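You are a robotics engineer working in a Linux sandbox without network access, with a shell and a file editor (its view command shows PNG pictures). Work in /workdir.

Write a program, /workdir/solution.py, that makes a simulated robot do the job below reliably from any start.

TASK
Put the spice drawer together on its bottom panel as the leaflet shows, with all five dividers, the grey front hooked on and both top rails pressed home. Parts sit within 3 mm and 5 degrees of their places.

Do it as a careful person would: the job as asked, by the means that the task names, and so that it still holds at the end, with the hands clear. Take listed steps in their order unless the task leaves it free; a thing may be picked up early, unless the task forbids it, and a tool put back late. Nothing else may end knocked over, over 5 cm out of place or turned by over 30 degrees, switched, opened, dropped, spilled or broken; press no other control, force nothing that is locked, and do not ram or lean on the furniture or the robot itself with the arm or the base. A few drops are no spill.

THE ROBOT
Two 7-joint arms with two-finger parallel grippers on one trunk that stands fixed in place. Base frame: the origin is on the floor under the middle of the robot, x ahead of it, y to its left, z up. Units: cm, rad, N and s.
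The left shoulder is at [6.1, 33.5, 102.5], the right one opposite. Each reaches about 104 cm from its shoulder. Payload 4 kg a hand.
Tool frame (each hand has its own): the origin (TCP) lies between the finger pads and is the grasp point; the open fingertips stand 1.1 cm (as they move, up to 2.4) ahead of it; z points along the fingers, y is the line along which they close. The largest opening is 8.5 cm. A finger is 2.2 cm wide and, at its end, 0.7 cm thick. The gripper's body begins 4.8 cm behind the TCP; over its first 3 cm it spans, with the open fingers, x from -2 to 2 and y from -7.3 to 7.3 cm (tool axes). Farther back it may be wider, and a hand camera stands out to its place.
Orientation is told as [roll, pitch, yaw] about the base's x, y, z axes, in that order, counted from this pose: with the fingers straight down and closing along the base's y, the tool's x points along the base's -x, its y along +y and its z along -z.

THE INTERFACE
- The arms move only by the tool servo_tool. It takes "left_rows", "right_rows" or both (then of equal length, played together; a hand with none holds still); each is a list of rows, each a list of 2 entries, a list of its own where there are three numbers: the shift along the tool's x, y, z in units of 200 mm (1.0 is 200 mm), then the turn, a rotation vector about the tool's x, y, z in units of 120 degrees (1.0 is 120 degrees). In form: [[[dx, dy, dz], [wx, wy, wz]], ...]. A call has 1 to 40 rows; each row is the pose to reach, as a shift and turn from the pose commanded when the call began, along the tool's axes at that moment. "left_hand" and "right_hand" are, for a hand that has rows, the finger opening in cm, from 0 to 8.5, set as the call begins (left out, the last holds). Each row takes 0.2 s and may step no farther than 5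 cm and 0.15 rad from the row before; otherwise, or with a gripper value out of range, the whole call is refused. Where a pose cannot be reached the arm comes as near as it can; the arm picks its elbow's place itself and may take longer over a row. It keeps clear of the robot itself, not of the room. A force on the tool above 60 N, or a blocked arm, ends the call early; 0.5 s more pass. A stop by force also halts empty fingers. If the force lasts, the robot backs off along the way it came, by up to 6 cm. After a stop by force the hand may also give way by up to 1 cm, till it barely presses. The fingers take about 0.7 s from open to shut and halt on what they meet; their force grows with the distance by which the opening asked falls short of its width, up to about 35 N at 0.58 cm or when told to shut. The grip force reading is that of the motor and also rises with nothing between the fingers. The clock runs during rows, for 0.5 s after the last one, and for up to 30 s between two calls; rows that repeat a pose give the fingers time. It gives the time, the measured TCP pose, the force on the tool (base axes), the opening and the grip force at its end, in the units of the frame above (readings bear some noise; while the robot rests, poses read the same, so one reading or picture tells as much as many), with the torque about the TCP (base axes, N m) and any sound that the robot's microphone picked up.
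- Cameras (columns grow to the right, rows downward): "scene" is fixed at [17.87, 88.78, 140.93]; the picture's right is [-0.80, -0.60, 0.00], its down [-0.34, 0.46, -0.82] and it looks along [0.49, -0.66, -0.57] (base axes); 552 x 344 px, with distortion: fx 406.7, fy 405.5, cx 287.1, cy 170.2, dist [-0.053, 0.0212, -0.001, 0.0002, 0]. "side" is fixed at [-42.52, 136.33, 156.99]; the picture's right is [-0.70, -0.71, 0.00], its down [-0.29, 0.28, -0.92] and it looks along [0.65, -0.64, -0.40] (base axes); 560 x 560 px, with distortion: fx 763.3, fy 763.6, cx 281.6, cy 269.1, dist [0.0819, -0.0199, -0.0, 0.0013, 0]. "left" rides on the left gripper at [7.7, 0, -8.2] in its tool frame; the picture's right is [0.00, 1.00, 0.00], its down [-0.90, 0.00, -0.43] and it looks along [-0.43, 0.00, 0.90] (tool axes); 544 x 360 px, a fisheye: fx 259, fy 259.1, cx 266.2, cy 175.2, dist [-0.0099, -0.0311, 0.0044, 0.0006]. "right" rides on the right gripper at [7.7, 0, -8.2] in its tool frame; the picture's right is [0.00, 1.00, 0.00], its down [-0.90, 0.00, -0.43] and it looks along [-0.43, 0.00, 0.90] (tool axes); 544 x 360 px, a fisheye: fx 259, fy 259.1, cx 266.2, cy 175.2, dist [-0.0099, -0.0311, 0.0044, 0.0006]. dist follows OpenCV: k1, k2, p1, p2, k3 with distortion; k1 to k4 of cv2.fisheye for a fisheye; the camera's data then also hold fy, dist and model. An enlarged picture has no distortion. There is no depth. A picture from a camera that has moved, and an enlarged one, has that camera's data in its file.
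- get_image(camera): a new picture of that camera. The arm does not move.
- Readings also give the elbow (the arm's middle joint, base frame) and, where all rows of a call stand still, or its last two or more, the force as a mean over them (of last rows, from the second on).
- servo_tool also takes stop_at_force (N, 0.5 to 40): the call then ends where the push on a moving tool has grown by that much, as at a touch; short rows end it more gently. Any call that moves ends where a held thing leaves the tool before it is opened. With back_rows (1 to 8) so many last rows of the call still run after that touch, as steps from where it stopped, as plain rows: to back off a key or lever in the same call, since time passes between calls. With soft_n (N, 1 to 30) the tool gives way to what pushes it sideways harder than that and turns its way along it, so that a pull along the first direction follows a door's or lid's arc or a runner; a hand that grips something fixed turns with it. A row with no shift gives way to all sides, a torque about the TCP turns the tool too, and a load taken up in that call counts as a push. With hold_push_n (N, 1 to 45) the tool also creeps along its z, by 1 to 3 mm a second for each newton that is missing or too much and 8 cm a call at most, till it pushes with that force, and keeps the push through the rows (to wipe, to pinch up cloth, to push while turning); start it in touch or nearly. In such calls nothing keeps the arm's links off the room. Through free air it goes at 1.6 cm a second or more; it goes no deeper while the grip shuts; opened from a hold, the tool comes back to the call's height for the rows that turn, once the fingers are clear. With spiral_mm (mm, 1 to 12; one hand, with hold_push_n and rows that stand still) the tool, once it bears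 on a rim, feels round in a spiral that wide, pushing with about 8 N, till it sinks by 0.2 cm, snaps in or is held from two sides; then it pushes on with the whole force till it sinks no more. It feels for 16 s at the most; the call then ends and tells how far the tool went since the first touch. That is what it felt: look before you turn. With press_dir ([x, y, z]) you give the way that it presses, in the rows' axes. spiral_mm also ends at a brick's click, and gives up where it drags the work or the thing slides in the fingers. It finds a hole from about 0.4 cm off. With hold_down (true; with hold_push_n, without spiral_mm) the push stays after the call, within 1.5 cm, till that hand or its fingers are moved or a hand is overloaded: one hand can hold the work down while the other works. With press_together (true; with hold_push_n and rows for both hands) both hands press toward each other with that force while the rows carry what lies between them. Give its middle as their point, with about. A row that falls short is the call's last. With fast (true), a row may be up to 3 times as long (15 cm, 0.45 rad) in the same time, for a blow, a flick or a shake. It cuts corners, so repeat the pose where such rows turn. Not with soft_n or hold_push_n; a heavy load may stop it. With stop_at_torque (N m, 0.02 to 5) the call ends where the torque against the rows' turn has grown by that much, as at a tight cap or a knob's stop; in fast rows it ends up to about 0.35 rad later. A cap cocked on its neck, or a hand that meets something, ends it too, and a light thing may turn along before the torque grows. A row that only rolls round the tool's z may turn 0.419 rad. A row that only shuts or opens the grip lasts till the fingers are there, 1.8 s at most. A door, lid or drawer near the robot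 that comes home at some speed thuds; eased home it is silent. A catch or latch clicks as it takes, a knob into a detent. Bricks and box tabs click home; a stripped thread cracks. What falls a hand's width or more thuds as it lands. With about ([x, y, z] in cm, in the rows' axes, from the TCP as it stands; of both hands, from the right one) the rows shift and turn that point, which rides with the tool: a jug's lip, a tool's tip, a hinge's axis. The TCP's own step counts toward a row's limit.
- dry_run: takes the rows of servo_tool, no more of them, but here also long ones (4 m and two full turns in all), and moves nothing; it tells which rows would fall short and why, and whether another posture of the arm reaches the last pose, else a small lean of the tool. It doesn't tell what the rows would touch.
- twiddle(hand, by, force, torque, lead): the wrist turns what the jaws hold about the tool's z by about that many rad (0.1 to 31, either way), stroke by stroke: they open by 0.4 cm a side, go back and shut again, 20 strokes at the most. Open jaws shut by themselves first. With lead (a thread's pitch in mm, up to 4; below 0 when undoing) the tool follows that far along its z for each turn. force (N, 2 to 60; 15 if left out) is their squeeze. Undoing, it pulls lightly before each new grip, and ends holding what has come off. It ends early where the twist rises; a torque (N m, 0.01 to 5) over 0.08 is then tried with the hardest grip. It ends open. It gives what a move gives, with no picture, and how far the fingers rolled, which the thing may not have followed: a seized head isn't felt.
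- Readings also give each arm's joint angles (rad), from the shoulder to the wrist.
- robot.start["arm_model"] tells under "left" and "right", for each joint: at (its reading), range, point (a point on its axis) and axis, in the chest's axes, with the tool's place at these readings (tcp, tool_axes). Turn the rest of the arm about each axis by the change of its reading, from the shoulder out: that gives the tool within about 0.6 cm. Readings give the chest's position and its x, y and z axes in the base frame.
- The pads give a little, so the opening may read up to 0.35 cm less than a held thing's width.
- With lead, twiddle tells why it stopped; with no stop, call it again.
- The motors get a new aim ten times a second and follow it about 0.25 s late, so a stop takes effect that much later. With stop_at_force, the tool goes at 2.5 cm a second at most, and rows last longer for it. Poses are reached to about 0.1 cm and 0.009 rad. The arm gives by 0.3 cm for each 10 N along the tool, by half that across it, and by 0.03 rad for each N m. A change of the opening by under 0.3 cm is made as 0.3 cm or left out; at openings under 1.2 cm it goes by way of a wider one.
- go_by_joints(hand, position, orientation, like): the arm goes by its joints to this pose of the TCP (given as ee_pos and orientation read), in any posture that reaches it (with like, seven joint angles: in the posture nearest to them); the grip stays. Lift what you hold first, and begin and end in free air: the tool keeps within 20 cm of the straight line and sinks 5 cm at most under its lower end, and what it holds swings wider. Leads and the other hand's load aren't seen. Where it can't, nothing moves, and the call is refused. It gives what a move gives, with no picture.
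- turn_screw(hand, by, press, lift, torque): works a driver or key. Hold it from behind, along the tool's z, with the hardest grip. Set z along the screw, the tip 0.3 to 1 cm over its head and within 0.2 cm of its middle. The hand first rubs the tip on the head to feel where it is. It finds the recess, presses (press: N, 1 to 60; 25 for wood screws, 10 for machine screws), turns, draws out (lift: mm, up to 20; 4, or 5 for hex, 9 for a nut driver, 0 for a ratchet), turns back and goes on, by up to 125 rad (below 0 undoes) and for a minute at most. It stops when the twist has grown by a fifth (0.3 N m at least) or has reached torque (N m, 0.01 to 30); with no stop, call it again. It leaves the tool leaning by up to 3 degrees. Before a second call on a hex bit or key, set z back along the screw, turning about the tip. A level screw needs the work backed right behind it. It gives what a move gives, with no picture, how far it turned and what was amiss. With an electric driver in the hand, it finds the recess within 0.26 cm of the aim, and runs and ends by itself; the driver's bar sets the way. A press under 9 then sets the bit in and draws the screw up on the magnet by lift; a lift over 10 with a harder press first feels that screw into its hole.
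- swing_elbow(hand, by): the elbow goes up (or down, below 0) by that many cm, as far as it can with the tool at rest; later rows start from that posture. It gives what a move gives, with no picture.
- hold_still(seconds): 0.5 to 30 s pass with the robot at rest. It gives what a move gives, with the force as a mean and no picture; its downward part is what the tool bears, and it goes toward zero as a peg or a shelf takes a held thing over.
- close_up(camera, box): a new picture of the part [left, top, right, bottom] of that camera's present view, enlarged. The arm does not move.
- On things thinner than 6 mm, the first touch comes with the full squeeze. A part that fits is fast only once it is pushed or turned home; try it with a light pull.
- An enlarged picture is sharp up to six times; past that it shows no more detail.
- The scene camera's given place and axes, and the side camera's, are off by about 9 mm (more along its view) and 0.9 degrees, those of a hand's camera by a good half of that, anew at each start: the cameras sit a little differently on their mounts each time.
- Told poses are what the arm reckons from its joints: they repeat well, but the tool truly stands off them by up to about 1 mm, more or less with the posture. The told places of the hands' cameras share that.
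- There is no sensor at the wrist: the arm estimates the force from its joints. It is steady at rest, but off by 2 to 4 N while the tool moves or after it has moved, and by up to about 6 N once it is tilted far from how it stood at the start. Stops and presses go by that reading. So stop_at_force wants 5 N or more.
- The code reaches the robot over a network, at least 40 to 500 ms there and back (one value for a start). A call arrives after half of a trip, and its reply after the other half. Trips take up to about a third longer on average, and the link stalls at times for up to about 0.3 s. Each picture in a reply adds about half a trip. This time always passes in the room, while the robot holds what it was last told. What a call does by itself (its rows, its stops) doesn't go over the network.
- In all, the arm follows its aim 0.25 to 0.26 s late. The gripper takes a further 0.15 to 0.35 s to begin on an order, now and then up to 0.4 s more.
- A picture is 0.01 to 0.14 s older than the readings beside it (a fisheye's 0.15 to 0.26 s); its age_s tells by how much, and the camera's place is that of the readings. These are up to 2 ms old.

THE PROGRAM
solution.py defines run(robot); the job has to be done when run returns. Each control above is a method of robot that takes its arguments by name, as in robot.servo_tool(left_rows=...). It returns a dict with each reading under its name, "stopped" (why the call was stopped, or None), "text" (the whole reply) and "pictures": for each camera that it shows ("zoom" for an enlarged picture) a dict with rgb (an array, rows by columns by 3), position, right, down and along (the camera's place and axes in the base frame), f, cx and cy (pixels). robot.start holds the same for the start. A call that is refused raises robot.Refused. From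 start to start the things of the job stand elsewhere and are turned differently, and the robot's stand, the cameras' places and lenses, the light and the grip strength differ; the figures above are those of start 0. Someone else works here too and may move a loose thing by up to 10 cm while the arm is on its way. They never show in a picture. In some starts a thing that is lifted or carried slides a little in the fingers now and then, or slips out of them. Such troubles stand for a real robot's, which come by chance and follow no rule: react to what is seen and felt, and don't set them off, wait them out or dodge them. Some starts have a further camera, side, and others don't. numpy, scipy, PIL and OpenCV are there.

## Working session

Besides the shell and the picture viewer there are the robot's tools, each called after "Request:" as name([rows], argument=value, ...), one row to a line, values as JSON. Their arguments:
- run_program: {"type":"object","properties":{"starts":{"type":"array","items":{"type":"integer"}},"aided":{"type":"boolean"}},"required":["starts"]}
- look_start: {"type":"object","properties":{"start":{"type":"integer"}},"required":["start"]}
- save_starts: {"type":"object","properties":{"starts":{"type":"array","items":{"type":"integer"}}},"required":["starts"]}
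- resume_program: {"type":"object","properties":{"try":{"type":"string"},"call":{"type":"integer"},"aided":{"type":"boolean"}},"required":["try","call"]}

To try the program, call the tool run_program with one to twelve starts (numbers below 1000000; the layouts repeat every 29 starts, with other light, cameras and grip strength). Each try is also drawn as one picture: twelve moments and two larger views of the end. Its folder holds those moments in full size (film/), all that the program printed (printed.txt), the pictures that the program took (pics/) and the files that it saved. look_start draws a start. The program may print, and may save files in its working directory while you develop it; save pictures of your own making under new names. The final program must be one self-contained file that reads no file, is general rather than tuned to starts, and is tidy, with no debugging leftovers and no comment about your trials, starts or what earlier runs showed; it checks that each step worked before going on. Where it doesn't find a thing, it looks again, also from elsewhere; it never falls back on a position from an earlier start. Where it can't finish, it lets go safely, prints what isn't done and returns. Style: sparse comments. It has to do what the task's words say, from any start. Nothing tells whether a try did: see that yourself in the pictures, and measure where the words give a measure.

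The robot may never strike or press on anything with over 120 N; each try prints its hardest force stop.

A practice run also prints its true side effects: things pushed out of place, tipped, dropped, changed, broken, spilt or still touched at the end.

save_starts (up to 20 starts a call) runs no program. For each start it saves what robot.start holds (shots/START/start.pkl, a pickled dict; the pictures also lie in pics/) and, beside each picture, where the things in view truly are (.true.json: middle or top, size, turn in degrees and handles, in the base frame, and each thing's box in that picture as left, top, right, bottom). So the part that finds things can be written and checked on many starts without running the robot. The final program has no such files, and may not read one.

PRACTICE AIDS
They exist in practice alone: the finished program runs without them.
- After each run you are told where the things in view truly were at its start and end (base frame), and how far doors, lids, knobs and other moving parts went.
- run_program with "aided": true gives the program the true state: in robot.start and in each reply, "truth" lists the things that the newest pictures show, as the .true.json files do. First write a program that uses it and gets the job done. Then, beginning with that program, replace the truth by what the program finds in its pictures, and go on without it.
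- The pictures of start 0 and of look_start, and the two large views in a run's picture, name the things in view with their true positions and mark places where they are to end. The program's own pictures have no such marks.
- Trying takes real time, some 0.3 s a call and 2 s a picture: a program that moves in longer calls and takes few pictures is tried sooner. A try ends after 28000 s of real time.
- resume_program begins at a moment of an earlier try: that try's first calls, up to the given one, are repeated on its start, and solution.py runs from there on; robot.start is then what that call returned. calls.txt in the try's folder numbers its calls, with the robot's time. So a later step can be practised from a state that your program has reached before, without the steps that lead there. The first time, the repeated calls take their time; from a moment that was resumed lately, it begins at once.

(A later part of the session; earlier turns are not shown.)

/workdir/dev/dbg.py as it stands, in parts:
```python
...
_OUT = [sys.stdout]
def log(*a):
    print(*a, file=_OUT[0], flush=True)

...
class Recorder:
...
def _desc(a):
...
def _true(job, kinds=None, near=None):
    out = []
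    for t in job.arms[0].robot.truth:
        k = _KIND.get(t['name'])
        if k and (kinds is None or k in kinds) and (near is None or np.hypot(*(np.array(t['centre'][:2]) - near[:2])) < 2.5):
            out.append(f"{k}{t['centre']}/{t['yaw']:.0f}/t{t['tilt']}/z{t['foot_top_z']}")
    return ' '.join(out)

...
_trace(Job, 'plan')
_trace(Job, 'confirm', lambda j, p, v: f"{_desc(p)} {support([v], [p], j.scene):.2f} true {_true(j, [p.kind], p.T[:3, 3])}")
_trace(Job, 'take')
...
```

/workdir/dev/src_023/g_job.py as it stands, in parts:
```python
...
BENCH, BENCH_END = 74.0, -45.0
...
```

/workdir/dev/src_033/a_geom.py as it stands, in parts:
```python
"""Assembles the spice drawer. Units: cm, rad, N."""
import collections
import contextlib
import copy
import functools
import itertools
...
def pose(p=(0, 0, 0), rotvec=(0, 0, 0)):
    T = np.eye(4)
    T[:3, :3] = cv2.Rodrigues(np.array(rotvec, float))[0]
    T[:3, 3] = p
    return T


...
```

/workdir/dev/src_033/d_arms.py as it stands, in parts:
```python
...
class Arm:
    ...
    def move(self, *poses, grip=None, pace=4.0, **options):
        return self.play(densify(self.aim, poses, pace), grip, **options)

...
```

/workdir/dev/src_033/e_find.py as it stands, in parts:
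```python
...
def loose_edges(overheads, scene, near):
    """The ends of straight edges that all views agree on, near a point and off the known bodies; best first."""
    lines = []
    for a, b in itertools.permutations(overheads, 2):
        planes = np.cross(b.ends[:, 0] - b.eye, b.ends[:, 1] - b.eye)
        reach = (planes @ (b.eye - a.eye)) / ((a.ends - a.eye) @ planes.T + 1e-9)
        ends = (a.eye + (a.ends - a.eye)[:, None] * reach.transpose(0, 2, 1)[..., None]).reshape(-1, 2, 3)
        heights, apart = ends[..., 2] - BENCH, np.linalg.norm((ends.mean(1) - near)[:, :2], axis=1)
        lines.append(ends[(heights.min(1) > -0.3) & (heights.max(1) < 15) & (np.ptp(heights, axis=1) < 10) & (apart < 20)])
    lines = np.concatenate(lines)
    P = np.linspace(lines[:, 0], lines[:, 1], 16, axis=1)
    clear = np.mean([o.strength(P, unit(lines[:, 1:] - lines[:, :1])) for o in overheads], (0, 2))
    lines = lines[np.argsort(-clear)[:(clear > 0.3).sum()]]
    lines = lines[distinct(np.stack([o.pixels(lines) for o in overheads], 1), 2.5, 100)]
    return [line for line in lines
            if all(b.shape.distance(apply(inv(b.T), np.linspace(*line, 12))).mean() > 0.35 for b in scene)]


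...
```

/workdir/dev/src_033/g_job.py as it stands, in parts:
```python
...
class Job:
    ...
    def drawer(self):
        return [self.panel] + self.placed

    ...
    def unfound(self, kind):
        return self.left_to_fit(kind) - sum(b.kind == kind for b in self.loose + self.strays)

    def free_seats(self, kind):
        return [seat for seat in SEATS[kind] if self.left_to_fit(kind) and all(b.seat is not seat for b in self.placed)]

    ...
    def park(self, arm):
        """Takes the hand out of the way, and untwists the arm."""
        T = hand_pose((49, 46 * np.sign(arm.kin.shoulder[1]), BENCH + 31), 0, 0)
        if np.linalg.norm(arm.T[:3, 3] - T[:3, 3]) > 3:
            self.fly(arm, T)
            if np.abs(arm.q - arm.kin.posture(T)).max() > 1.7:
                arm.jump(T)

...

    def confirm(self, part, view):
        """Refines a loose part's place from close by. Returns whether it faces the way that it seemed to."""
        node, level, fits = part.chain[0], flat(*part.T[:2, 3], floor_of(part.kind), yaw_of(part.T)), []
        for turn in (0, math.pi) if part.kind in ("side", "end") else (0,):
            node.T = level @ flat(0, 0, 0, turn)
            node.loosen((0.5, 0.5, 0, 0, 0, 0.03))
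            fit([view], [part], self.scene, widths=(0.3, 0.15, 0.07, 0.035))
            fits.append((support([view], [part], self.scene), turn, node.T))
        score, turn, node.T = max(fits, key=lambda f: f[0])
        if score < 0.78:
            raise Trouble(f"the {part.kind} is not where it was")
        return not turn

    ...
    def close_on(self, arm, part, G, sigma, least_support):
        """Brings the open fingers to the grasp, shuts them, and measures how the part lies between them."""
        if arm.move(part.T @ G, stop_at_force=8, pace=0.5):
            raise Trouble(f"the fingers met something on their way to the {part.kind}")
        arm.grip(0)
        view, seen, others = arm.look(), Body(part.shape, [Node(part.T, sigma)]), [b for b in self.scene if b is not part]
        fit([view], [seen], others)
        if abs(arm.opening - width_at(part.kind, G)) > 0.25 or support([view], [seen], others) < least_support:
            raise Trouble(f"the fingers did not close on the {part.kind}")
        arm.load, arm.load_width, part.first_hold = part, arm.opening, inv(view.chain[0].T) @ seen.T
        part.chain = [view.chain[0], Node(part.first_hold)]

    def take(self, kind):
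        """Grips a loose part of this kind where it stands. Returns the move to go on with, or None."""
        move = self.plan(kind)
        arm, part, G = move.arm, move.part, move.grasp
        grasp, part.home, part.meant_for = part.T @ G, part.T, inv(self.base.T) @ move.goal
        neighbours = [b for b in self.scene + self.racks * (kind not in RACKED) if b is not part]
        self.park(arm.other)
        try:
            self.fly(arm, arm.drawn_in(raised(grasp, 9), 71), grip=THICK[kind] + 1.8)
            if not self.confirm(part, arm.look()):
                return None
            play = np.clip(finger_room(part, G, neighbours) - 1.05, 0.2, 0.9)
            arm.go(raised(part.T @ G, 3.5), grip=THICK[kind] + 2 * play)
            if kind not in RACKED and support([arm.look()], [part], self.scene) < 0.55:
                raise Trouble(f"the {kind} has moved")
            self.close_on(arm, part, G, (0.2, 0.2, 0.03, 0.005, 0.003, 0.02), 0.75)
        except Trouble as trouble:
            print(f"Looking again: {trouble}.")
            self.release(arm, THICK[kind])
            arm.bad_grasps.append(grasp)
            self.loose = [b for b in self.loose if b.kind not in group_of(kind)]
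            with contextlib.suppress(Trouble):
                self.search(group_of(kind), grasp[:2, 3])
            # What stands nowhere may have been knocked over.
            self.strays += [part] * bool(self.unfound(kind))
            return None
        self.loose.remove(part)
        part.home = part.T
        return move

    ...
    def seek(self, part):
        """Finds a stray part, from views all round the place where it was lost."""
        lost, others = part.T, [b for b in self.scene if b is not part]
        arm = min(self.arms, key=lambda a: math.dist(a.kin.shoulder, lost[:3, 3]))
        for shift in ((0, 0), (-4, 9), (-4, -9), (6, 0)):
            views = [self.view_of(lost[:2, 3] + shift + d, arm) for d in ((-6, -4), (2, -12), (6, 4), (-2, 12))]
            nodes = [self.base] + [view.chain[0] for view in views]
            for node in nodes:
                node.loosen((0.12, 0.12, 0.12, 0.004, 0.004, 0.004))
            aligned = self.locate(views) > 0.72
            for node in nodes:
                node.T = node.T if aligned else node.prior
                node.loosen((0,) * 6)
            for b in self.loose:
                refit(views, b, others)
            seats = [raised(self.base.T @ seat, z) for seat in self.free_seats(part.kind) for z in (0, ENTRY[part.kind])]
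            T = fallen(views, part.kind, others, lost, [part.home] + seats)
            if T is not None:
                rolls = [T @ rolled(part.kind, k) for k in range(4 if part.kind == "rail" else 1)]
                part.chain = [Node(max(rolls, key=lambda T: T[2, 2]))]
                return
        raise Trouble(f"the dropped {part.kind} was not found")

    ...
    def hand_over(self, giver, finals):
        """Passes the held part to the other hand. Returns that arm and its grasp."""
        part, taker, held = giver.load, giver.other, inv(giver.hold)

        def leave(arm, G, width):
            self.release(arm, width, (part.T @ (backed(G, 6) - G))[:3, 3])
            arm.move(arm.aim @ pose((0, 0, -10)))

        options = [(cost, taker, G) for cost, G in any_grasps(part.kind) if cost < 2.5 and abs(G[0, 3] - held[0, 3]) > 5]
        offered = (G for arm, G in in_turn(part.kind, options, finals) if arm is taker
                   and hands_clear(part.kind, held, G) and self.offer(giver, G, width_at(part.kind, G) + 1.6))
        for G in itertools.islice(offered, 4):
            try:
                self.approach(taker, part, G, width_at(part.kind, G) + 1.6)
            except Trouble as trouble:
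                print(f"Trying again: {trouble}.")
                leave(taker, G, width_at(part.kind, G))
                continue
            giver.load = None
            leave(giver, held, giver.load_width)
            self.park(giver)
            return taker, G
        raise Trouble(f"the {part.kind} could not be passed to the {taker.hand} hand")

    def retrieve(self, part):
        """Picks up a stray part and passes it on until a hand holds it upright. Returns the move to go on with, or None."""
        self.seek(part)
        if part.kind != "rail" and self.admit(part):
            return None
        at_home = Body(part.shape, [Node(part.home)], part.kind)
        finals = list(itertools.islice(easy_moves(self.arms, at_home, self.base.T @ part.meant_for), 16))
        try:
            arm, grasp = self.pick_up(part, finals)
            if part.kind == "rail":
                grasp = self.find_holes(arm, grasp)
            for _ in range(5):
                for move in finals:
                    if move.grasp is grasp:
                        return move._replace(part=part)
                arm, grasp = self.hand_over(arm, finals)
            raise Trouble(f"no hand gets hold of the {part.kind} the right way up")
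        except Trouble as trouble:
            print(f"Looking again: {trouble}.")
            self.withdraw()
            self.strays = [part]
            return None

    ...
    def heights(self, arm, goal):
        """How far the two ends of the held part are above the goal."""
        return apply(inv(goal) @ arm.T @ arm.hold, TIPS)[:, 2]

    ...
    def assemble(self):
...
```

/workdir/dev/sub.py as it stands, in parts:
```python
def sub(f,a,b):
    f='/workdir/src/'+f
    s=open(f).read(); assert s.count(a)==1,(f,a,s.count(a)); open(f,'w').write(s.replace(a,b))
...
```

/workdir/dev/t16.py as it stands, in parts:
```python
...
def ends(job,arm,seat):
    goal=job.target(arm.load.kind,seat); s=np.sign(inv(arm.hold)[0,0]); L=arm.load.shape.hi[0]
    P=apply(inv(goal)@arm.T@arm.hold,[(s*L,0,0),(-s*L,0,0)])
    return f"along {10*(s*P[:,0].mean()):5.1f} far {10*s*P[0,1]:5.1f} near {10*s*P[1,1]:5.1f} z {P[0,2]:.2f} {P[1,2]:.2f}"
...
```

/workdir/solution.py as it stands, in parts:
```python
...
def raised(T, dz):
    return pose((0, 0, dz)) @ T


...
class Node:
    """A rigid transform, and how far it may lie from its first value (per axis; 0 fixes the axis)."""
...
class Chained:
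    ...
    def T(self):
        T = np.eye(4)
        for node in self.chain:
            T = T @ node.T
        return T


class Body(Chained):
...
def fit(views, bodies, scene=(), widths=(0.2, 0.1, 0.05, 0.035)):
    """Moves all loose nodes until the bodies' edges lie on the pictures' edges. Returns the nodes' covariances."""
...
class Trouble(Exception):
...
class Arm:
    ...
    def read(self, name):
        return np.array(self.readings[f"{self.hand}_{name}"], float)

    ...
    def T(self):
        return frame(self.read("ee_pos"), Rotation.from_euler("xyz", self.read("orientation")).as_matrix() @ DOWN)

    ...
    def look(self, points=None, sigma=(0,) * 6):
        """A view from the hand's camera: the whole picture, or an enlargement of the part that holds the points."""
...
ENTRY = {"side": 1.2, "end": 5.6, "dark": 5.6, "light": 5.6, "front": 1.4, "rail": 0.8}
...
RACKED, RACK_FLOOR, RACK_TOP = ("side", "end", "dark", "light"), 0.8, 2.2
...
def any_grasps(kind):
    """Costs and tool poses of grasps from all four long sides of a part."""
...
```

```bash
cd /workdir; cat > /tmp/e.py <<'EOF'
exec(open('dev/sub.py').read())
sub('g_job.py', """            if kind not in RACKED and support([arm.look()], [part], self.scene) < 0.55:
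                raise Trouble(f"the {kind} has moved")
""", """            if kind not in RACKED:
                self.confirm(part, arm.look(), 0.68)
""")
sub('g_job.py', "def confirm(self, part, view):", "def confirm(self, part, view, least_support):")
sub('g_job.py', """        if score < 0.78:
            raise Trouble(f"the {part.kind} is not where it was")""", """        if score < least_support:
            raise Trouble(f"the {part.kind} is not where it was")""")
sub('g_job.py', "if not self.confirm(part, arm.look()):", "if not self.confirm(part, arm.look(), 0.78):")
EOF
python3 /tmp/e.py; sed -i "s/_trace(Job, 'confirm', lambda j, p, v:/_trace(Job, 'confirm', lambda j, p, v, *r:/" dev/dbg.py
cat > dev/t30.py <<'EOF'
# what a second confirm would have given on the logged low views
import sys; folder=sys.argv[1].rstrip('/'); sys.argv=['x']
exec(compile(open(folder+'/solution.py').read(),'sol','exec'))
_OUT[0]=open('/dev/null','w'); P=print; print=lambda *a,**k:None
R=Recorder(None,folder+'/log.pkl',record=False); job=Job(R)
_s=support
def support(v,b,s=()):
    r=_s(v,b,s)
    if sys._getframe(1).f_code.co_name=='take':
        c=Body(b[0].shape,[Node(b[0].T,(0.5,0.5,0,0,0,0.03))],b[0].kind); o=[x for x in s if x is not b[0]]
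        fit(v,[c],o,widths=(0.3, 0.15, 0.07, 0.035))
        P(folder[-3:],R.n,f'{r:.2f} -> {_s(v,[c],o):.2f}',_desc(b[0]),_desc(c),_true(job,[b[0].kind],b[0].T[:3,3])[:30],flush=True)
    return r
try: job.assemble()
except (EndOfLog,Trouble) as e: pass
EOF
ls -d runs/033_start1{67,75,71,72,69,74} | OMP_NUM_THREADS=1 xargs -P 2 -n 1 python3 dev/t30.py | sort
```

```text
167 490 0.78 -> 0.88 front@[66.29 61.01 74.  ]/-21.1 front@[66.2  61.04 74.  ]/-21.1 front[66.4, 61.2, 78.4]/69/t0/
167 521 0.21 -> 0.99 rail@[ 62.45 -20.4   74.  ]/177.3 rail@[ 62.5  -20.61  74.  ]/177.2 rail[62.6, -20.5, 74.6]/-93/t0
167 530 0.10 -> 0.99 rail@[ 62.5  -20.28  74.  ]/177.3 rail@[ 62.63 -20.54  74.  ]/177.3 rail[62.6, -20.5, 74.6]/-93/t0
167 539 0.12 -> 0.99 rail@[ 62.61 -20.64  74.  ]/177.0 rail@[ 62.75 -20.5   74.  ]/177.1 rail[62.6, -20.5, 74.6]/-93/t0
167 549 0.48 -> 0.99 rail@[ 62.55 -20.54  74.  ]/177.5 rail@[ 62.59 -20.44  74.  ]/177.6 rail[62.6, -20.5, 74.6]/-93/t0
167 560 0.88 -> 0.98 rail@[ 76.72 -26.96  74.  ]/2.0 rail@[ 76.73 -27.02  74.  ]/2.0 rail[76.7, -27.0, 74.6]/92/t0/
167 619 0.82 -> 1.00 rail@[ 62.6  -20.53  74.  ]/177.4 rail@[ 62.52 -20.47  74.  ]/177.5 rail[62.6, -20.5, 74.6]/-93/t0
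169 482 0.92 -> 0.92 front@[84.79 60.5  74.  ]/171.6 front@[84.77 60.47 74.  ]/171.6 front[84.7, 60.4, 78.4]/-98/t0
169 516 1.00 -> 1.00 rail@[ 76.64 -24.27  74.  ]/6.1 rail@[ 76.63 -24.27  74.  ]/6.0 rail[76.7, -24.2, 74.6]/-84/t0
169 556 0.99 -> 0.99 rail@[ 68.12 -32.9   74.  ]/163.0 rail@[ 68.12 -32.89  74.  ]/163.1 rail[68.2, -32.9, 74.6]/-107/t
171 431 0.14 -> 0.26 front@[66.18 78.21 74.  ]/22.0 front@[65.46 77.98 74.  ]/22.7 
171 440 0.84 -> 0.90 front@[57.13 77.57 74.  ]/22.0 front@[57.15 77.55 74.  ]/22.0 front[57.0, 77.8, 78.4]/112/t0
171 481 1.00 -> 1.00 rail@[ 67.37 -10.08  74.  ]/178.6 rail@[ 67.35 -10.09  74.  ]/178.7 rail[67.4, -10.1, 74.6]/-91/t0
171 546 1.00 -> 1.00 rail@[ 59.11 -16.45  74.  ]/166.0 rail@[ 59.06 -16.44  74.  ]/166.1 rail[59.1, -16.4, 74.6]/76/t0/
171 573 1.00 -> 1.00 rail@[ 59.15 -16.52  74.  ]/166.1 rail@[ 59.12 -16.51  74.  ]/166.1 rail[59.2, -16.5, 74.6]/76/t0/
172 393 0.78 -> 0.97 front@[92.97 59.17 74.  ]/-177.6 front@[92.94 59.24 74.  ]/-177.5 front[92.9, 59.1, 78.4]/-87/t0
172 433 0.80 -> 1.00 rail@[ 72.39 -18.97  74.  ]/4.4 rail@[ 72.4 -18.9  74. ]/4.4 rail[72.4, -18.9, 74.6]/-85/t0
172 480 1.00 -> 1.00 rail@[ 75.75 -24.71  74.  ]/6.8 rail@[ 75.78 -24.72  74.  ]/6.8 rail[75.9, -24.6, 74.6]/96/t0/
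174 494 0.90 -> 0.93 front@[74.28 61.16 74.  ]/170.0 front@[74.22 61.16 74.  ]/170.0 front[74.2, 61.1, 78.4]/-100/t
174 538 1.00 -> 1.00 rail@[ 78.01 -24.59  74.  ]/177.8 rail@[ 77.94 -24.59  74.  ]/177.9 rail[77.9, -24.5, 74.6]/-92/t0
174 571 0.97 -> 1.00 rail@[ 78.98 -29.77  74.  ]/178.1 rail@[ 78.95 -29.75  74.  ]/178.2 rail[78.9, -29.7, 74.6]/-92/t0
175 360 0.96 -> 0.96 front@[63.17 63.68 74.  ]/2.7 front@[63.16 63.68 74.  ]/2.6 front[63.3, 63.8, 78.4]/93/t0/
175 400 0.91 -> 1.00 rail@[ 60.52 -18.87  74.  ]/1.6 rail@[ 60.51 -18.93  74.  ]/1.6 rail[60.5, -18.9, 74.6]/-88/t0
175 436 0.03 -> 0.55 rail@[ 62.39 -28.25  74.  ]/154.8 rail@[ 62.48 -28.07  74.  ]/154.6 
175 445 0.87 -> 0.99 rail@[ 68.47 -28.06  74.  ]/154.4 rail@[ 68.57 -28.14  74.  ]/154.4 rail[68.6, -28.1, 74.6]/-116/t
```

```bash
cd /workdir; cat > /tmp/e.py <<'EOF'
exec(open('dev/sub.py').read())
sub('g_job.py', "self.confirm(part, arm.look(), 0.68)", "self.confirm(part, arm.look())")
sub('g_job.py', "def confirm(self, part, view, least_support):", "def confirm(self, part, view):")
sub('g_job.py', """        if score < least_support:
            raise Trouble(f"the {part.kind} is not where it was")""", """        if score < 0.78:
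            raise Trouble(f"the {part.kind} is not where it was")""")
sub('g_job.py', "if not self.confirm(part, arm.look(), 0.78):", "if not self.confirm(part, arm.look()):")
EOF
python3 /tmp/e.py; sed -n 276,306p src/g_job.py
cat > dev/topple.py <<'EOF'

# development only: tip the front over once
_TOPPLE = []
_close_on = Job.close_on
def close_on(self, arm, part, G, *a):
    if part.kind == 'front' and not _TOPPLE:
        s = 1 if int(np.asarray(arm.robot.start['pictures']['left']['rgb']).sum()) % 2 else -1
        _TOPPLE.append(s); print('TOPPLE', s); log('  TOPPLE', s)
        arm.move(part.T @ G, part.T @ pose((0, 4.5 * s, 0)) @ G, part.T @ pose((0, 4.5 * s, 4)) @ G, pace=0.6)
    return _close_on(self, arm, part, G, *a)
Job.close_on = close_on
EOF
dev/build.sh dev/dbg.py dev/topple.py
```

```text
        """Grips a loose part of this kind where it stands. Returns the move to go on with, or None."""
        move = self.plan(kind)
        arm, part, G = move.arm, move.part, move.grasp
        grasp, part.home, part.meant_for = part.T @ G, part.T, inv(self.base.T) @ move.goal
        neighbours = [b for b in self.scene + self.racks * (kind not in RACKED) if b is not part]
        self.park(arm.other)
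        try:
            self.fly(arm, arm.drawn_in(raised(grasp, 9), 71), grip=THICK[kind] + 1.8)
            if not self.confirm(part, arm.look()):
                return None
            play = np.clip(finger_room(part, G, neighbours) - 1.05, 0.2, 0.9)
            arm.go(raised(part.T @ G, 3.5), grip=THICK[kind] + 2 * play)
            if kind not in RACKED:
                self.confirm(part, arm.look())
            self.close_on(arm, part, G, (0.2, 0.2, 0.03, 0.005, 0.003, 0.02), 0.75)
        except Trouble as trouble:
            print(f"Looking again: {trouble}.")
            self.release(arm, THICK[kind])
            arm.bad_grasps.append(grasp)
            self.loose = [b for b in self.loose if b.kind not in group_of(kind)]
            with contextlib.suppress(Trouble):
                self.search(group_of(kind), grasp[:2, 3])
            # What stands nowhere may have been knocked over.
            self.strays += [part] * bool(self.unfound(kind))
            return None
        self.loose.remove(part)
        part.home = part.T
        return move

    def release(self, arm, width, way=(0, 0, 3.5)):
        """Lets go and draws the hand off. Fingers that shut on nothing stay shut, so as not to push what lies by them."""
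2033 solution.py
```

Request:
run_program(starts=[176,177,178,179,180,181], aided=true)

```text
start 176: the program ran to its end; ended at 1032 s after 561 calls; force stops 0; side effects: none; picture: runs/034_start176/film.png
truly, at the start (base frame, cm): drawer bottom middle [65.0, 9.3, 75.2], turned -84.0 degrees; drawer side middle [64.4, 41.5, 78.0], turned -94.0 degrees; drawer end middle [64.2, 37.2, 77.6], turned 86.0 degrees; dark divider middle [57.8, -11.9, 77.3], turned -93.0 degrees; drawer side middle [63.9, 32.8, 78.0], turned 86.0 degrees; drawer end middle [63.6, 28.5, 77.6], turned -94.0 degrees; dark divider middle [57.5, -19.3, 77.3], turned -93.0 degrees; light divider middle [58.0, -8.2, 77.3], turned -93.0 degrees; light divider middle [57.6, -15.6, 77.3], turned -93.0 degrees; light divider middle [57.3, -23.0, 77.3], turned -93.0 degrees; grey shaker front middle [65.0, 50.8, 78.4], turned -82.0 degrees; walnut top rail middle [66.2, -28.3, 74.6], turned -88.0 degrees; walnut top rail middle [67.2, -34.4, 74.6], turned 94.0 degrees; divider rack middle [57.6, -15.6, 75.1], turned -93.0 degrees; maple clamping caul middle [65.2, -73.2, 90.4], turned 89.0 degrees; maple clamping caul middle [72.2, -73.7, 90.4], turned 89.0 degrees
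truly, at the end (base frame, cm): drawer bottom middle [65.2, 9.5, 75.2], turned -84.0 degrees; drawer side middle [64.0, 20.8, 78.4], turned -84.0 degrees; drawer end middle [54.3, 8.4, 78.0], turned 6.0 degrees; dark divider middle [64.8, 13.1, 77.7], turned -84.0 degrees; drawer side middle [66.3, -1.7, 78.4], turned 96.0 degrees; drawer end middle [76.0, 10.7, 78.0], turned -174.0 degrees; dark divider middle [65.6, 6.0, 77.7], turned -84.0 degrees; light divider middle [65.2, 9.6, 77.7], turned -174.0 degrees; light divider middle [70.5, 10.1, 77.7], turned -174.0 degrees; light divider middle [59.8, 9.0, 77.7], turned 6.0 degrees; grey shaker front middle [51.9, 8.3, 78.5], turned 6.0 degrees; walnut top rail middle [64.0, 20.8, 81.5], turned -84.0 degrees; walnut top rail middle [66.3, -1.7, 81.5], turned 96.0 degrees; maple clamping caul middle [65.2, -73.2, 90.4], turned 89.0 degrees; board rack middle [64.0, 35.0, 75.1], turned -93.0 degrees; maple clamping caul middle [72.2, -73.7, 90.4], turned 89.0 degrees
TOPPLE -1
Looking again: the fingers did not close on the front.
Looking again: the rail is not where it was.
The drawer is assembled.
calls 561 t 1031.9

start 177: the program ran to its end; ended at 1187 s after 537 calls; force stops 0; side effects: none; picture: runs/034_start177/film.png
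truly, at the start (base frame, cm): drawer bottom middle [66.6, 29.1, 75.2], turned 176.0 degrees; drawer side middle [71.2, 59.5, 78.0], turned -87.0 degrees; drawer end middle [71.4, 55.1, 77.6], turned 93.0 degrees; dark divider middle [71.8, 4.2, 77.3], turned -94.0 degrees; drawer side middle [71.6, 50.8, 78.0], turned 93.0 degrees; drawer end middle [71.8, 46.5, 77.6], turned -87.0 degrees; dark divider middle [71.2, -3.2, 77.3], turned -94.0 degrees; light divider middle [72.1, 7.9, 77.3], turned -94.0 degrees; light divider middle [71.5, 0.5, 77.3], turned -94.0 degrees; light divider middle [70.9, -6.9, 77.3], turned -94.0 degrees; grey shaker front middle [82.2, 74.0, 78.4], turned -73.0 degrees; walnut top rail middle [77.6, -14.4, 74.6], turned -94.0 degrees; walnut top rail middle [73.5, -19.9, 74.6], turned -85.0 degrees; divider rack middle [71.5, 0.5, 75.1], turned -94.0 degrees; maple clamping caul middle [70.2, -58.2, 90.4], turned 89.0 degrees
truly, at the end (base frame, cm): drawer bottom middle [63.6, 27.8, 75.2], turned 177.0 degrees; drawer side middle [75.0, 27.1, 78.4], turned 177.0 degrees; drawer end middle [63.0, 16.9, 78.0], turned 87.0 degrees; dark divider middle [67.2, 27.5, 77.7], turned 177.0 degrees; drawer side middle [52.3, 28.4, 78.4], turned -3.0 degrees; drawer end middle [64.3, 38.6, 78.0], turned -93.0 degrees; dark divider middle [60.0, 27.9, 77.7], turned 177.0 degrees; light divider middle [63.6, 27.8, 77.7], turned -93.0 degrees; light divider middle [63.3, 22.4, 77.7], turned -93.0 degrees; light divider middle [63.9, 33.1, 77.7], turned -93.0 degrees; grey shaker front middle [81.1, 77.7, 77.1], turned -73.0 degrees; walnut top rail middle [77.6, -14.4, 74.6], turned -94.0 degrees; walnut top rail middle [73.5, -19.9,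 74.6], turned -85.0 degrees; maple clamping caul middle [70.2, -58.2, 90.4], turned 89.0 degrees; maple clamping caul middle [77.2, -58.7, 90.4], turned 89.0 degrees; board rack middle [71.5, 52.6, 75.1], turned -87.0 degrees
Trying again: the end slid in the fingers.
Trying again: the dark slid in the fingers.
Looking again: the light is not where it was.
TOPPLE -1
Looking again: the fingers did not close on the front.
Looking again: no grasp on the front was free.
Looking again: no grasp on the front was free.
Looking again: no grasp on the front was free.
Looking again: no grasp on the front was free.
Looking again: no grasp on the front was free.
Looking again: no grasp on the front was free.
Looking again: no grasp on the front was free.
Looking again: no grasp on the front was free.
Not done: the front could not be fitted. Still to fit: 1 front, 2 rail.
calls 537 t 1186.8

start 178: the program ran to its end; ended at 1100 s after 554 calls; force stops 0; side effects: none; picture: runs/034_start178/film.png
truly, at the start (base frame, cm): drawer bottom middle [65.0, 12.8, 75.2], turned 91.0 degrees; drawer side middle [62.3, 47.9, 78.0], turned -107.0 degrees; drawer end middle [61.0, 43.7, 77.6], turned 73.0 degrees; dark divider middle [66.4, -7.9, 77.3], turned -94.0 degrees; drawer side middle [59.7, 39.6, 78.0], turned 73.0 degrees; drawer end middle [58.5, 35.4, 77.6], turned -107.0 degrees; dark divider middle [65.9, -15.3, 77.3], turned -94.0 degrees; light divider middle [66.7, -4.2, 77.3], turned -94.0 degrees; light divider middle [66.2, -11.6, 77.3], turned -94.0 degrees; light divider middle [65.7, -19.0, 77.3], turned -94.0 degrees; grey shaker front middle [67.3, 65.3, 78.4], turned -71.0 degrees; walnut top rail middle [57.5, -25.8, 74.6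], turned -90.0 degrees; walnut top rail middle [68.9, -30.3, 74.6], turned 93.0 degrees; divider rack middle [66.2, -11.6, 75.1], turned -94.0 degrees; board rack middle [60.4, 41.7, 75.1], turned -107.0 degrees; drawer leaflet middle [90.0, 7.2, 87.3], turned -93.0 degrees
truly, at the end (base frame, cm): drawer bottom middle [65.1, 13.0, 75.2], turned 91.0 degrees; drawer side middle [64.9, 24.4, 78.4], turned -89.0 degrees; drawer end middle [54.2, 12.8, 78.0], turned 1.0 degrees; dark divider middle [65.0, 16.6, 77.7], turned -89.0 degrees; drawer side middle [65.3, 1.6, 78.4], turned 91.0 degrees; drawer end middle [76.0, 13.2, 78.0], turned -179.0 degrees; dark divider middle [65.2, 9.4, 77.7], turned -89.0 degrees; light divider middle [70.5, 13.1, 77.7], turned -179.0 degrees; light divider middle [65.1, 13.0, 77.7], turned -179.0 degrees; light divider middle [59.7, 12.9, 77.7], turned 1.0 degrees; grey shaker front middle [51.8, 12.8, 78.5], turned 1.0 degrees; walnut top rail middle [64.9, 24.4, 81.5], turned -89.0 degrees; walnut top rail middle [65.3, 1.6, 81.5], turned 91.0 degrees; maple clamping caul middle [65.2, -68.3, 90.4], turned 89.0 degrees; board rack middle [60.4, 41.7, 75.1], turned -107.0 degrees; maple clamping caul middle [72.1, -68.7, 90.4], turned 89.0 degrees
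TOPPLE -1
Looking again: the fingers did not close on the front.
The drawer is assembled.
calls 554 t 1100.0

start 179: the program ran to its end; ended at 1126 s after 564 calls; force stops 0; side effects: none; picture: runs/034_start179/film.png
truly, at the start (base frame, cm): drawer bottom middle [58.3, 15.2, 75.2], turned 175.0 degrees; drawer side middle [65.7, 47.3, 78.0], turned -93.0 degrees; drawer end middle [65.5, 43.0, 77.6], turned 87.0 degrees; dark divider middle [64.0, -5.9, 77.3], turned -88.0 degrees; drawer side middle [65.2, 38.6, 78.0], turned 87.0 degrees; drawer end middle [65.0, 34.3, 77.6], turned -93.0 degrees; dark divider middle [64.3, -13.2, 77.3], turned -88.0 degrees; light divider middle [63.8, -2.2, 77.3], turned -88.0 degrees; light divider middle [64.1, -9.5, 77.3], turned -88.0 degrees; light divider middle [64.4, -16.9, 77.3], turned -88.0 degrees; grey shaker front middle [70.2, 59.1, 78.4], turned -94.0 degrees; walnut top rail middle [68.9, -24.0, 74.6], turned -93.0 degrees; walnut top rail middle [60.8, -31.3, 74.6], turned -96.0 degrees; divider rack middle [64.1, -9.5, 75.1], turned -88.0 degrees
truly, at the end (base frame, cm): drawer bottom middle [58.4, 15.2, 75.2], turned 175.0 degrees; drawer side middle [69.7, 14.3, 78.4], turned 175.0 degrees; drawer end middle [57.5, 4.4, 78.0], turned 85.0 degrees; dark divider middle [62.0, 14.9, 77.7], turned -5.0 degrees; drawer side middle [47.1, 16.3, 78.4], turned -5.0 degrees; drawer end middle [59.4, 26.1, 78.0], turned -95.0 degrees; dark divider middle [54.8, 15.6, 77.7], turned -5.0 degrees; light divider middle [57.9, 9.9, 77.7], turned -95.0 degrees; light divider middle [58.9, 20.6, 77.7], turned -95.0 degrees; light divider middle [58.4, 15.2, 77.7], turned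 -95.0 degrees; grey shaker front middle [59.7, 28.5, 78.5], turned -95.0 degrees; walnut top rail middle [47.1, 16.3, 81.5], turned -5.0 degrees; walnut top rail middle [69.7, 14.3, 81.5], turned -5.0 degrees; maple clamping caul middle [65.2, -68.3, 90.4], turned 89.0 degrees; board rack middle [65.4, 40.7, 75.1], turned -93.0 degrees; maple clamping caul middle [72.1, -68.7, 90.4], turned 89.0 degrees
TOPPLE 1
Looking again: the fingers did not close on the front.
The drawer is assembled.
calls 564 t 1125.6

start 180: the program ran to its end; ended at 1478 s after 740 calls; force stops 0; side effects: none; picture: runs/034_start180/film.png
truly, at the start (base frame, cm): drawer bottom middle [66.5, 14.5, 75.2], turned -100.0 degrees; drawer side middle [72.5, 46.8, 78.0], turned -93.0 degrees; drawer end middle [72.2, 42.4, 77.6], turned 87.0 degrees; dark divider middle [66.8, -8.9, 77.3], turned -90.0 degrees; drawer side middle [72.0, 38.1, 78.0], turned 87.0 degrees; drawer end middle [71.8, 33.7, 77.6], turned -93.0 degrees; dark divider middle [66.8, -16.3, 77.3], turned -90.0 degrees; light divider middle [66.8, -5.2, 77.3], turned -90.0 degrees; light divider middle [66.8, -12.6, 77.3], turned -90.0 degrees; light divider middle [66.8, -20.0, 77.3], turned -90.0 degrees; grey shaker front middle [85.6, 55.7, 78.4], turned -84.0 degrees; walnut top rail middle [73.3, -25.2, 74.6], turned -87.0 degrees; walnut top rail middle [65.4, -29.7, 74.6], turned -89.0 degrees; divider rack middle [66.8, -12.6, 75.1], turned -90.0 degrees
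truly, at the end (base frame, cm): drawer bottom middle [60.9, 14.4, 75.2], turned -100.0 degrees; drawer side middle [62.9, 25.6, 78.4], turned -100.0 degrees; drawer end middle [50.2, 16.3, 78.0], turned -10.0 degrees; dark divider middle [61.6, 18.0, 77.7], turned -100.0 degrees; drawer side middle [58.9, 3.2, 78.4], turned 80.0 degrees; drawer end middle [71.6, 12.5, 78.0], turned 170.0 degrees; dark divider middle [60.3, 10.9, 77.7], turned -100.0 degrees; light divider middle [66.2, 13.5, 77.7], turned 170.0 degrees; light divider middle [55.6, 15.4, 77.7], turned -10.0 degrees; light divider middle [60.9, 14.4, 77.7], turned -10.0 degrees; grey shaker front middle [47.8, 16.7, 78.5], turned -10.0 degrees; walnut top rail middle [58.9, 3.2, 81.5], turned -100.0 degrees; walnut top rail middle [62.9, 25.6, 81.5], turned -100.0 degrees; maple clamping caul middle [70.2, -68.3, 90.4], turned 89.0 degrees; board rack middle [72.1, 40.2, 75.1], turned -93.0 degrees; maple clamping caul middle [77.1, -68.7, 90.4], turned 89.0 degrees
Trying again: the light slid in the fingers.
TOPPLE -1
Looking again: the fingers did not close on the front.
Trying again: the rail slipped out of the right hand.
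Looking again: the rail slipped out of the right hand.
The drawer is assembled.
calls 740 t 1477.8

start 181: the program ran to its end; ended at 1253 s after 657 calls; force stops 0; side effects: none; picture: runs/034_start181/film.png
truly, at the start (base frame, cm): drawer bottom middle [63.1, 23.0, 75.2], turned -91.0 degrees; drawer side middle [64.0, 57.2, 78.0], turned -98.0 degrees; drawer end middle [63.3, 52.9, 77.6], turned 82.0 degrees; dark divider middle [60.9, 2.9, 77.3], turned -95.0 degrees; drawer side middle [62.7, 48.6, 78.0], turned 82.0 degrees; drawer end middle [62.1, 44.3, 77.6], turned -98.0 degrees; dark divider middle [60.2, -4.5, 77.3], turned -95.0 degrees; light divider middle [61.2, 6.6, 77.3], turned -95.0 degrees; light divider middle [60.6, -0.8, 77.3], turned -95.0 degrees; light divider middle [59.9, -8.2, 77.3], turned -95.0 degrees; grey shaker front middle [62.6, 74.6, 78.4], turned -82.0 degrees; walnut top rail middle [69.5, -15.7, 74.6], turned -86.0 degrees; walnut top rail middle [61.0, -21.0, 74.6], turned -83.0 degrees; board rack middle [63.0, 50.8, 75.1], turned -98.0 degrees; divider rack middle [60.6, -0.8, 75.1], turned -95.0 degrees; maple clamping caul middle [65.2, -58.3, 90.4], turned 89.0 degrees
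truly, at the end (base frame, cm): drawer bottom middle [63.2, 23.5, 75.2], turned -91.0 degrees; drawer side middle [63.3, 34.8, 78.4], turned -91.0 degrees; drawer end middle [52.3, 23.6, 78.0], turned -1.0 degrees; dark divider middle [63.2, 19.9, 77.7], turned -91.0 degrees; drawer side middle [63.0, 12.2, 78.4], turned 89.0 degrees; drawer end middle [74.1, 23.4, 78.0], turned 179.0 degrees; dark divider middle [63.2, 27.1, 77.7], turned -91.0 degrees; light divider middle [63.2, 23.5, 77.7], turned 179.0 degrees; light divider middle [68.6, 23.5, 77.7], turned 179.0 degrees; light divider middle [57.8, 23.6, 77.7], turned 179.0 degrees; grey shaker front middle [49.8, 23.5, 78.5], turned -1.0 degrees; walnut top rail middle [63.3, 34.8, 81.5], turned -91.0 degrees; walnut top rail middle [63.0, 12.2, 81.5], turned -91.0 degrees; maple clamping caul middle [65.2, -58.3, 90.4], turned 89.0 degrees; maple clamping caul middle [72.1, -58.7, 90.4], turned 89.0 degrees; board rack middle [63.0, 50.4, 75.1], turned -98.0 degrees
Trying again: the side slid in the fingers.
Trying again: the side slipped out of the left hand.
TOPPLE -1
Looking again: the fingers did not close on the front.
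Looking again: no grasp on the front was free.
The drawer is assembled.
calls 657 t 1253.0
```

```bash
cd /workdir; grep -h "refused" runs/0[23]*/trace.txt | cut -c1-150 | sed 's/[0-9.]\+/N/g' | sort | uniq -c | sort -rn | head; grep -l Traceback runs/0[23]*/trace.txt; cat > /tmp/e.py <<'EOF'
exec(open('dev/sub.py').read())
sub('g_job.py', """    except Trouble as trouble:
        todo =""", """    except (Trouble, robot.Refused) as trouble:
        todo =""")
sub('g_job.py', """            with contextlib.suppress(Trouble):
                if arm.load:
                    arm.move(raised(arm.aim, BENCH""", """            with contextlib.suppress(Trouble, arm.robot.Refused):
                if arm.load:
                    arm.move(raised(arm.aim, BENCH""")
sub('g_job.py', """            with contextlib.suppress(Trouble):
                self.park(arm)
""", """            with contextlib.suppress(Trouble, arm.robot.Refused):
                self.park(arm)
""")
EOF
python3 /tmp/e.py; dev/build.sh; awk 'length>120{print FILENAME": "FNR": "length}' src/*.py; grep -n "#" solution.py | cut -c1-160; python3 - <<'EOF'
import ast,re,collections
s=open('/workdir/solution.py').read(); t=ast.parse(s)
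words=collections.Counter(re.findall(r'[A-Za-z_]\w*',s))
names=[n.name for n in ast.walk(t) if isinstance(n,(ast.FunctionDef,ast.ClassDef))]+[n.id for n in ast.walk(t) if isinstance(n,ast.Name) and isinstance(n.ctx,ast.Store)]+[n.attr for n in ast.walk(t) if isinstance(n,ast.Attribute) and isinstance(n.ctx,ast.Store)]+[a.asname or a.name for n in ast.walk(t) if isinstance(n,(ast.Import,ast.ImportFrom)) for a in n.names]
print('once only:',sorted({n for n in names if words[n]<2}))
for f in ast.walk(t):
    if isinstance(f,ast.FunctionDef):
        loads={n.id for n in ast.walk(f) if isinstance(n,ast.Name) and isinstance(n.ctx,ast.Load)}
        un=({n.id for n in ast.walk(f) if isinstance(n,ast.Name) and isinstance(n.ctx,ast.Store)}|{a.arg for a in f.args.args})-loads-{'_'}
        if un: print(f.name,un)
print(re.findall(r'open\(|truth|pickle|time\.',s))
EOF
```

```text
      8     !! refused go_by_joints it found no way there; nothing moved
1858 solution.py
src/e_find.py: 159: 123
src/g_job.py: 268: 122
src/g_job.py: 306: 122
src/g_job.py: 343: 121
src/g_job.py: 436: 121
src/g_job.py: 453: 124
116:# The height of the bench, and the y at which a higher one adjoins it.
119:# Each part's axes: x along it, z up, origin in the middle of its underside. Grooves and hooks face +y.
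382:# Limits for the distance from shoulder to wrist.
652:# Ranges of the warmth (log of red over blue) and of the lightness of each part's top, counted from those of the bench.
892:# Places on the panel, in the order of the leaflet. The front takes either of its two.
902:# How far above its seat a part first meets the others, and which of them guide it.
909:# Counted from where the panel lay at first: the leaflet, and the least x at which a part lies safely on the bench.
1172:# Kinds that stand together, and where to look first for them, counted sideways from the panel.
1174:# Shifts tried after a part has landed on a rim: away from the end that was caught, and across the part at that end.
1177:# The point of the tool about which a held part turns when one of its ends is caught.
1242:    # Finding things
1398:    # Moving things
1467:            # What stands nowhere may have been knocked over.
1495:    # Getting back a part that was dropped
1527:        # The pads centre the part and square it.
1644:    # Fitting parts
1682:        # The front comes down with its foot swung out, clear of the panel's edge.
1812:                # A rail that does not go in may lie on the wrong face.
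once only: []
sample {'self'}
fly {'self'}
check_hold {'self'}
release {'self'}
heights {'self'}
push {'self'}
[]
```

```bash
cd /workdir; cat > /tmp/e.py <<'EOF'
exec(open('dev/sub.py').read())
sub('e_find.py', """        lines.append(ends[(heights.min(1) > -0.3) & (heights.max(1) < 15) & (np.ptp(heights, axis=1) < 10) & (apart < 20)])
""", """        possible = (heights.min(1) > -0.3) & (heights.max(1) < 15) & (np.ptp(heights, axis=1) < 10)
        lines.append(ends[possible & (apart < 20)])
""")
sub('g_job.py', """        view, seen, others = arm.look(), Body(part.shape, [Node(part.T, sigma)]), [b for b in self.scene if b is not part]
""", """        view, seen = arm.look(), Body(part.shape, [Node(part.T, sigma)])
        others = [b for b in self.scene if b is not part]
""")
sub('g_job.py', '"""Lets go and draws the hand off. Fingers that shut on nothing stay shut, so as not to push what lies by them."""',
 '"""Lets go and draws the hand off. Fingers that shut on nothing stay shut, so as to push nothing aside."""')
sub('g_job.py', """            seats = [raised(self.base.T @ seat, z) for seat in self.free_seats(part.kind) for z in (0, ENTRY[part.kind])]
""", """            seats = [raised(self.base.T @ s, z) for s in self.free_seats(part.kind) for z in (0, ENTRY[part.kind])]
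""")
sub('g_job.py', """        options = [(cost, taker, G) for cost, G in any_grasps(part.kind) if cost < 2.5 and abs(G[0, 3] - held[0, 3]) > 5]
""", """        options = [(cost, taker, G) for cost, G in any_grasps(part.kind) if cost < 2.5 and abs((G - held)[0, 3]) > 5]
""")
sub('g_job.py', '"""Picks up a stray part and passes it on until a hand holds it upright. Returns the move to go on with, or None."""',
 '"""Picks up a stray part and passes it on until a hand holds it upright. Returns the move to make, or None."""')
sub('g_job.py', """            self.strays += [part] * bool(self.unfound(kind))
""", """            if self.unfound(kind):
                self.strays.append(part)
""")
sub('a_geom.py', '"""Assembles the spice drawer. Units: cm, rad, N."""', '''"""Assembles the spice drawer. Units: cm, rad, N.

Box models of the parts are fitted to the edges in the hand cameras' pictures. One hand carries each part to its seat
while the other watches; the part is worked in, pressed down and checked. What slips is set back or picked up again.
"""''')
EOF
python3 /tmp/e.py; dev/build.sh; awk 'length>120{print FILENAME": "FNR": "length}' solution.py; rm -rf dev/src_035; cp -r src dev/src_035; md5sum solution.py; python3 -c "
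import importlib.util as u; s=u.spec_from_file_location('s','solution.py'); m=u.module_from_spec(s); s.loader.exec_module(m); print('ok')"; rm -rf __pycache__; df -h /workdir | tail -1
```

```text
1865 solution.py
b4ca47f1e4bc0450199d788c0f70afff  solution.py
ok
/dev/vda        252G   14G   68G  17% /
```

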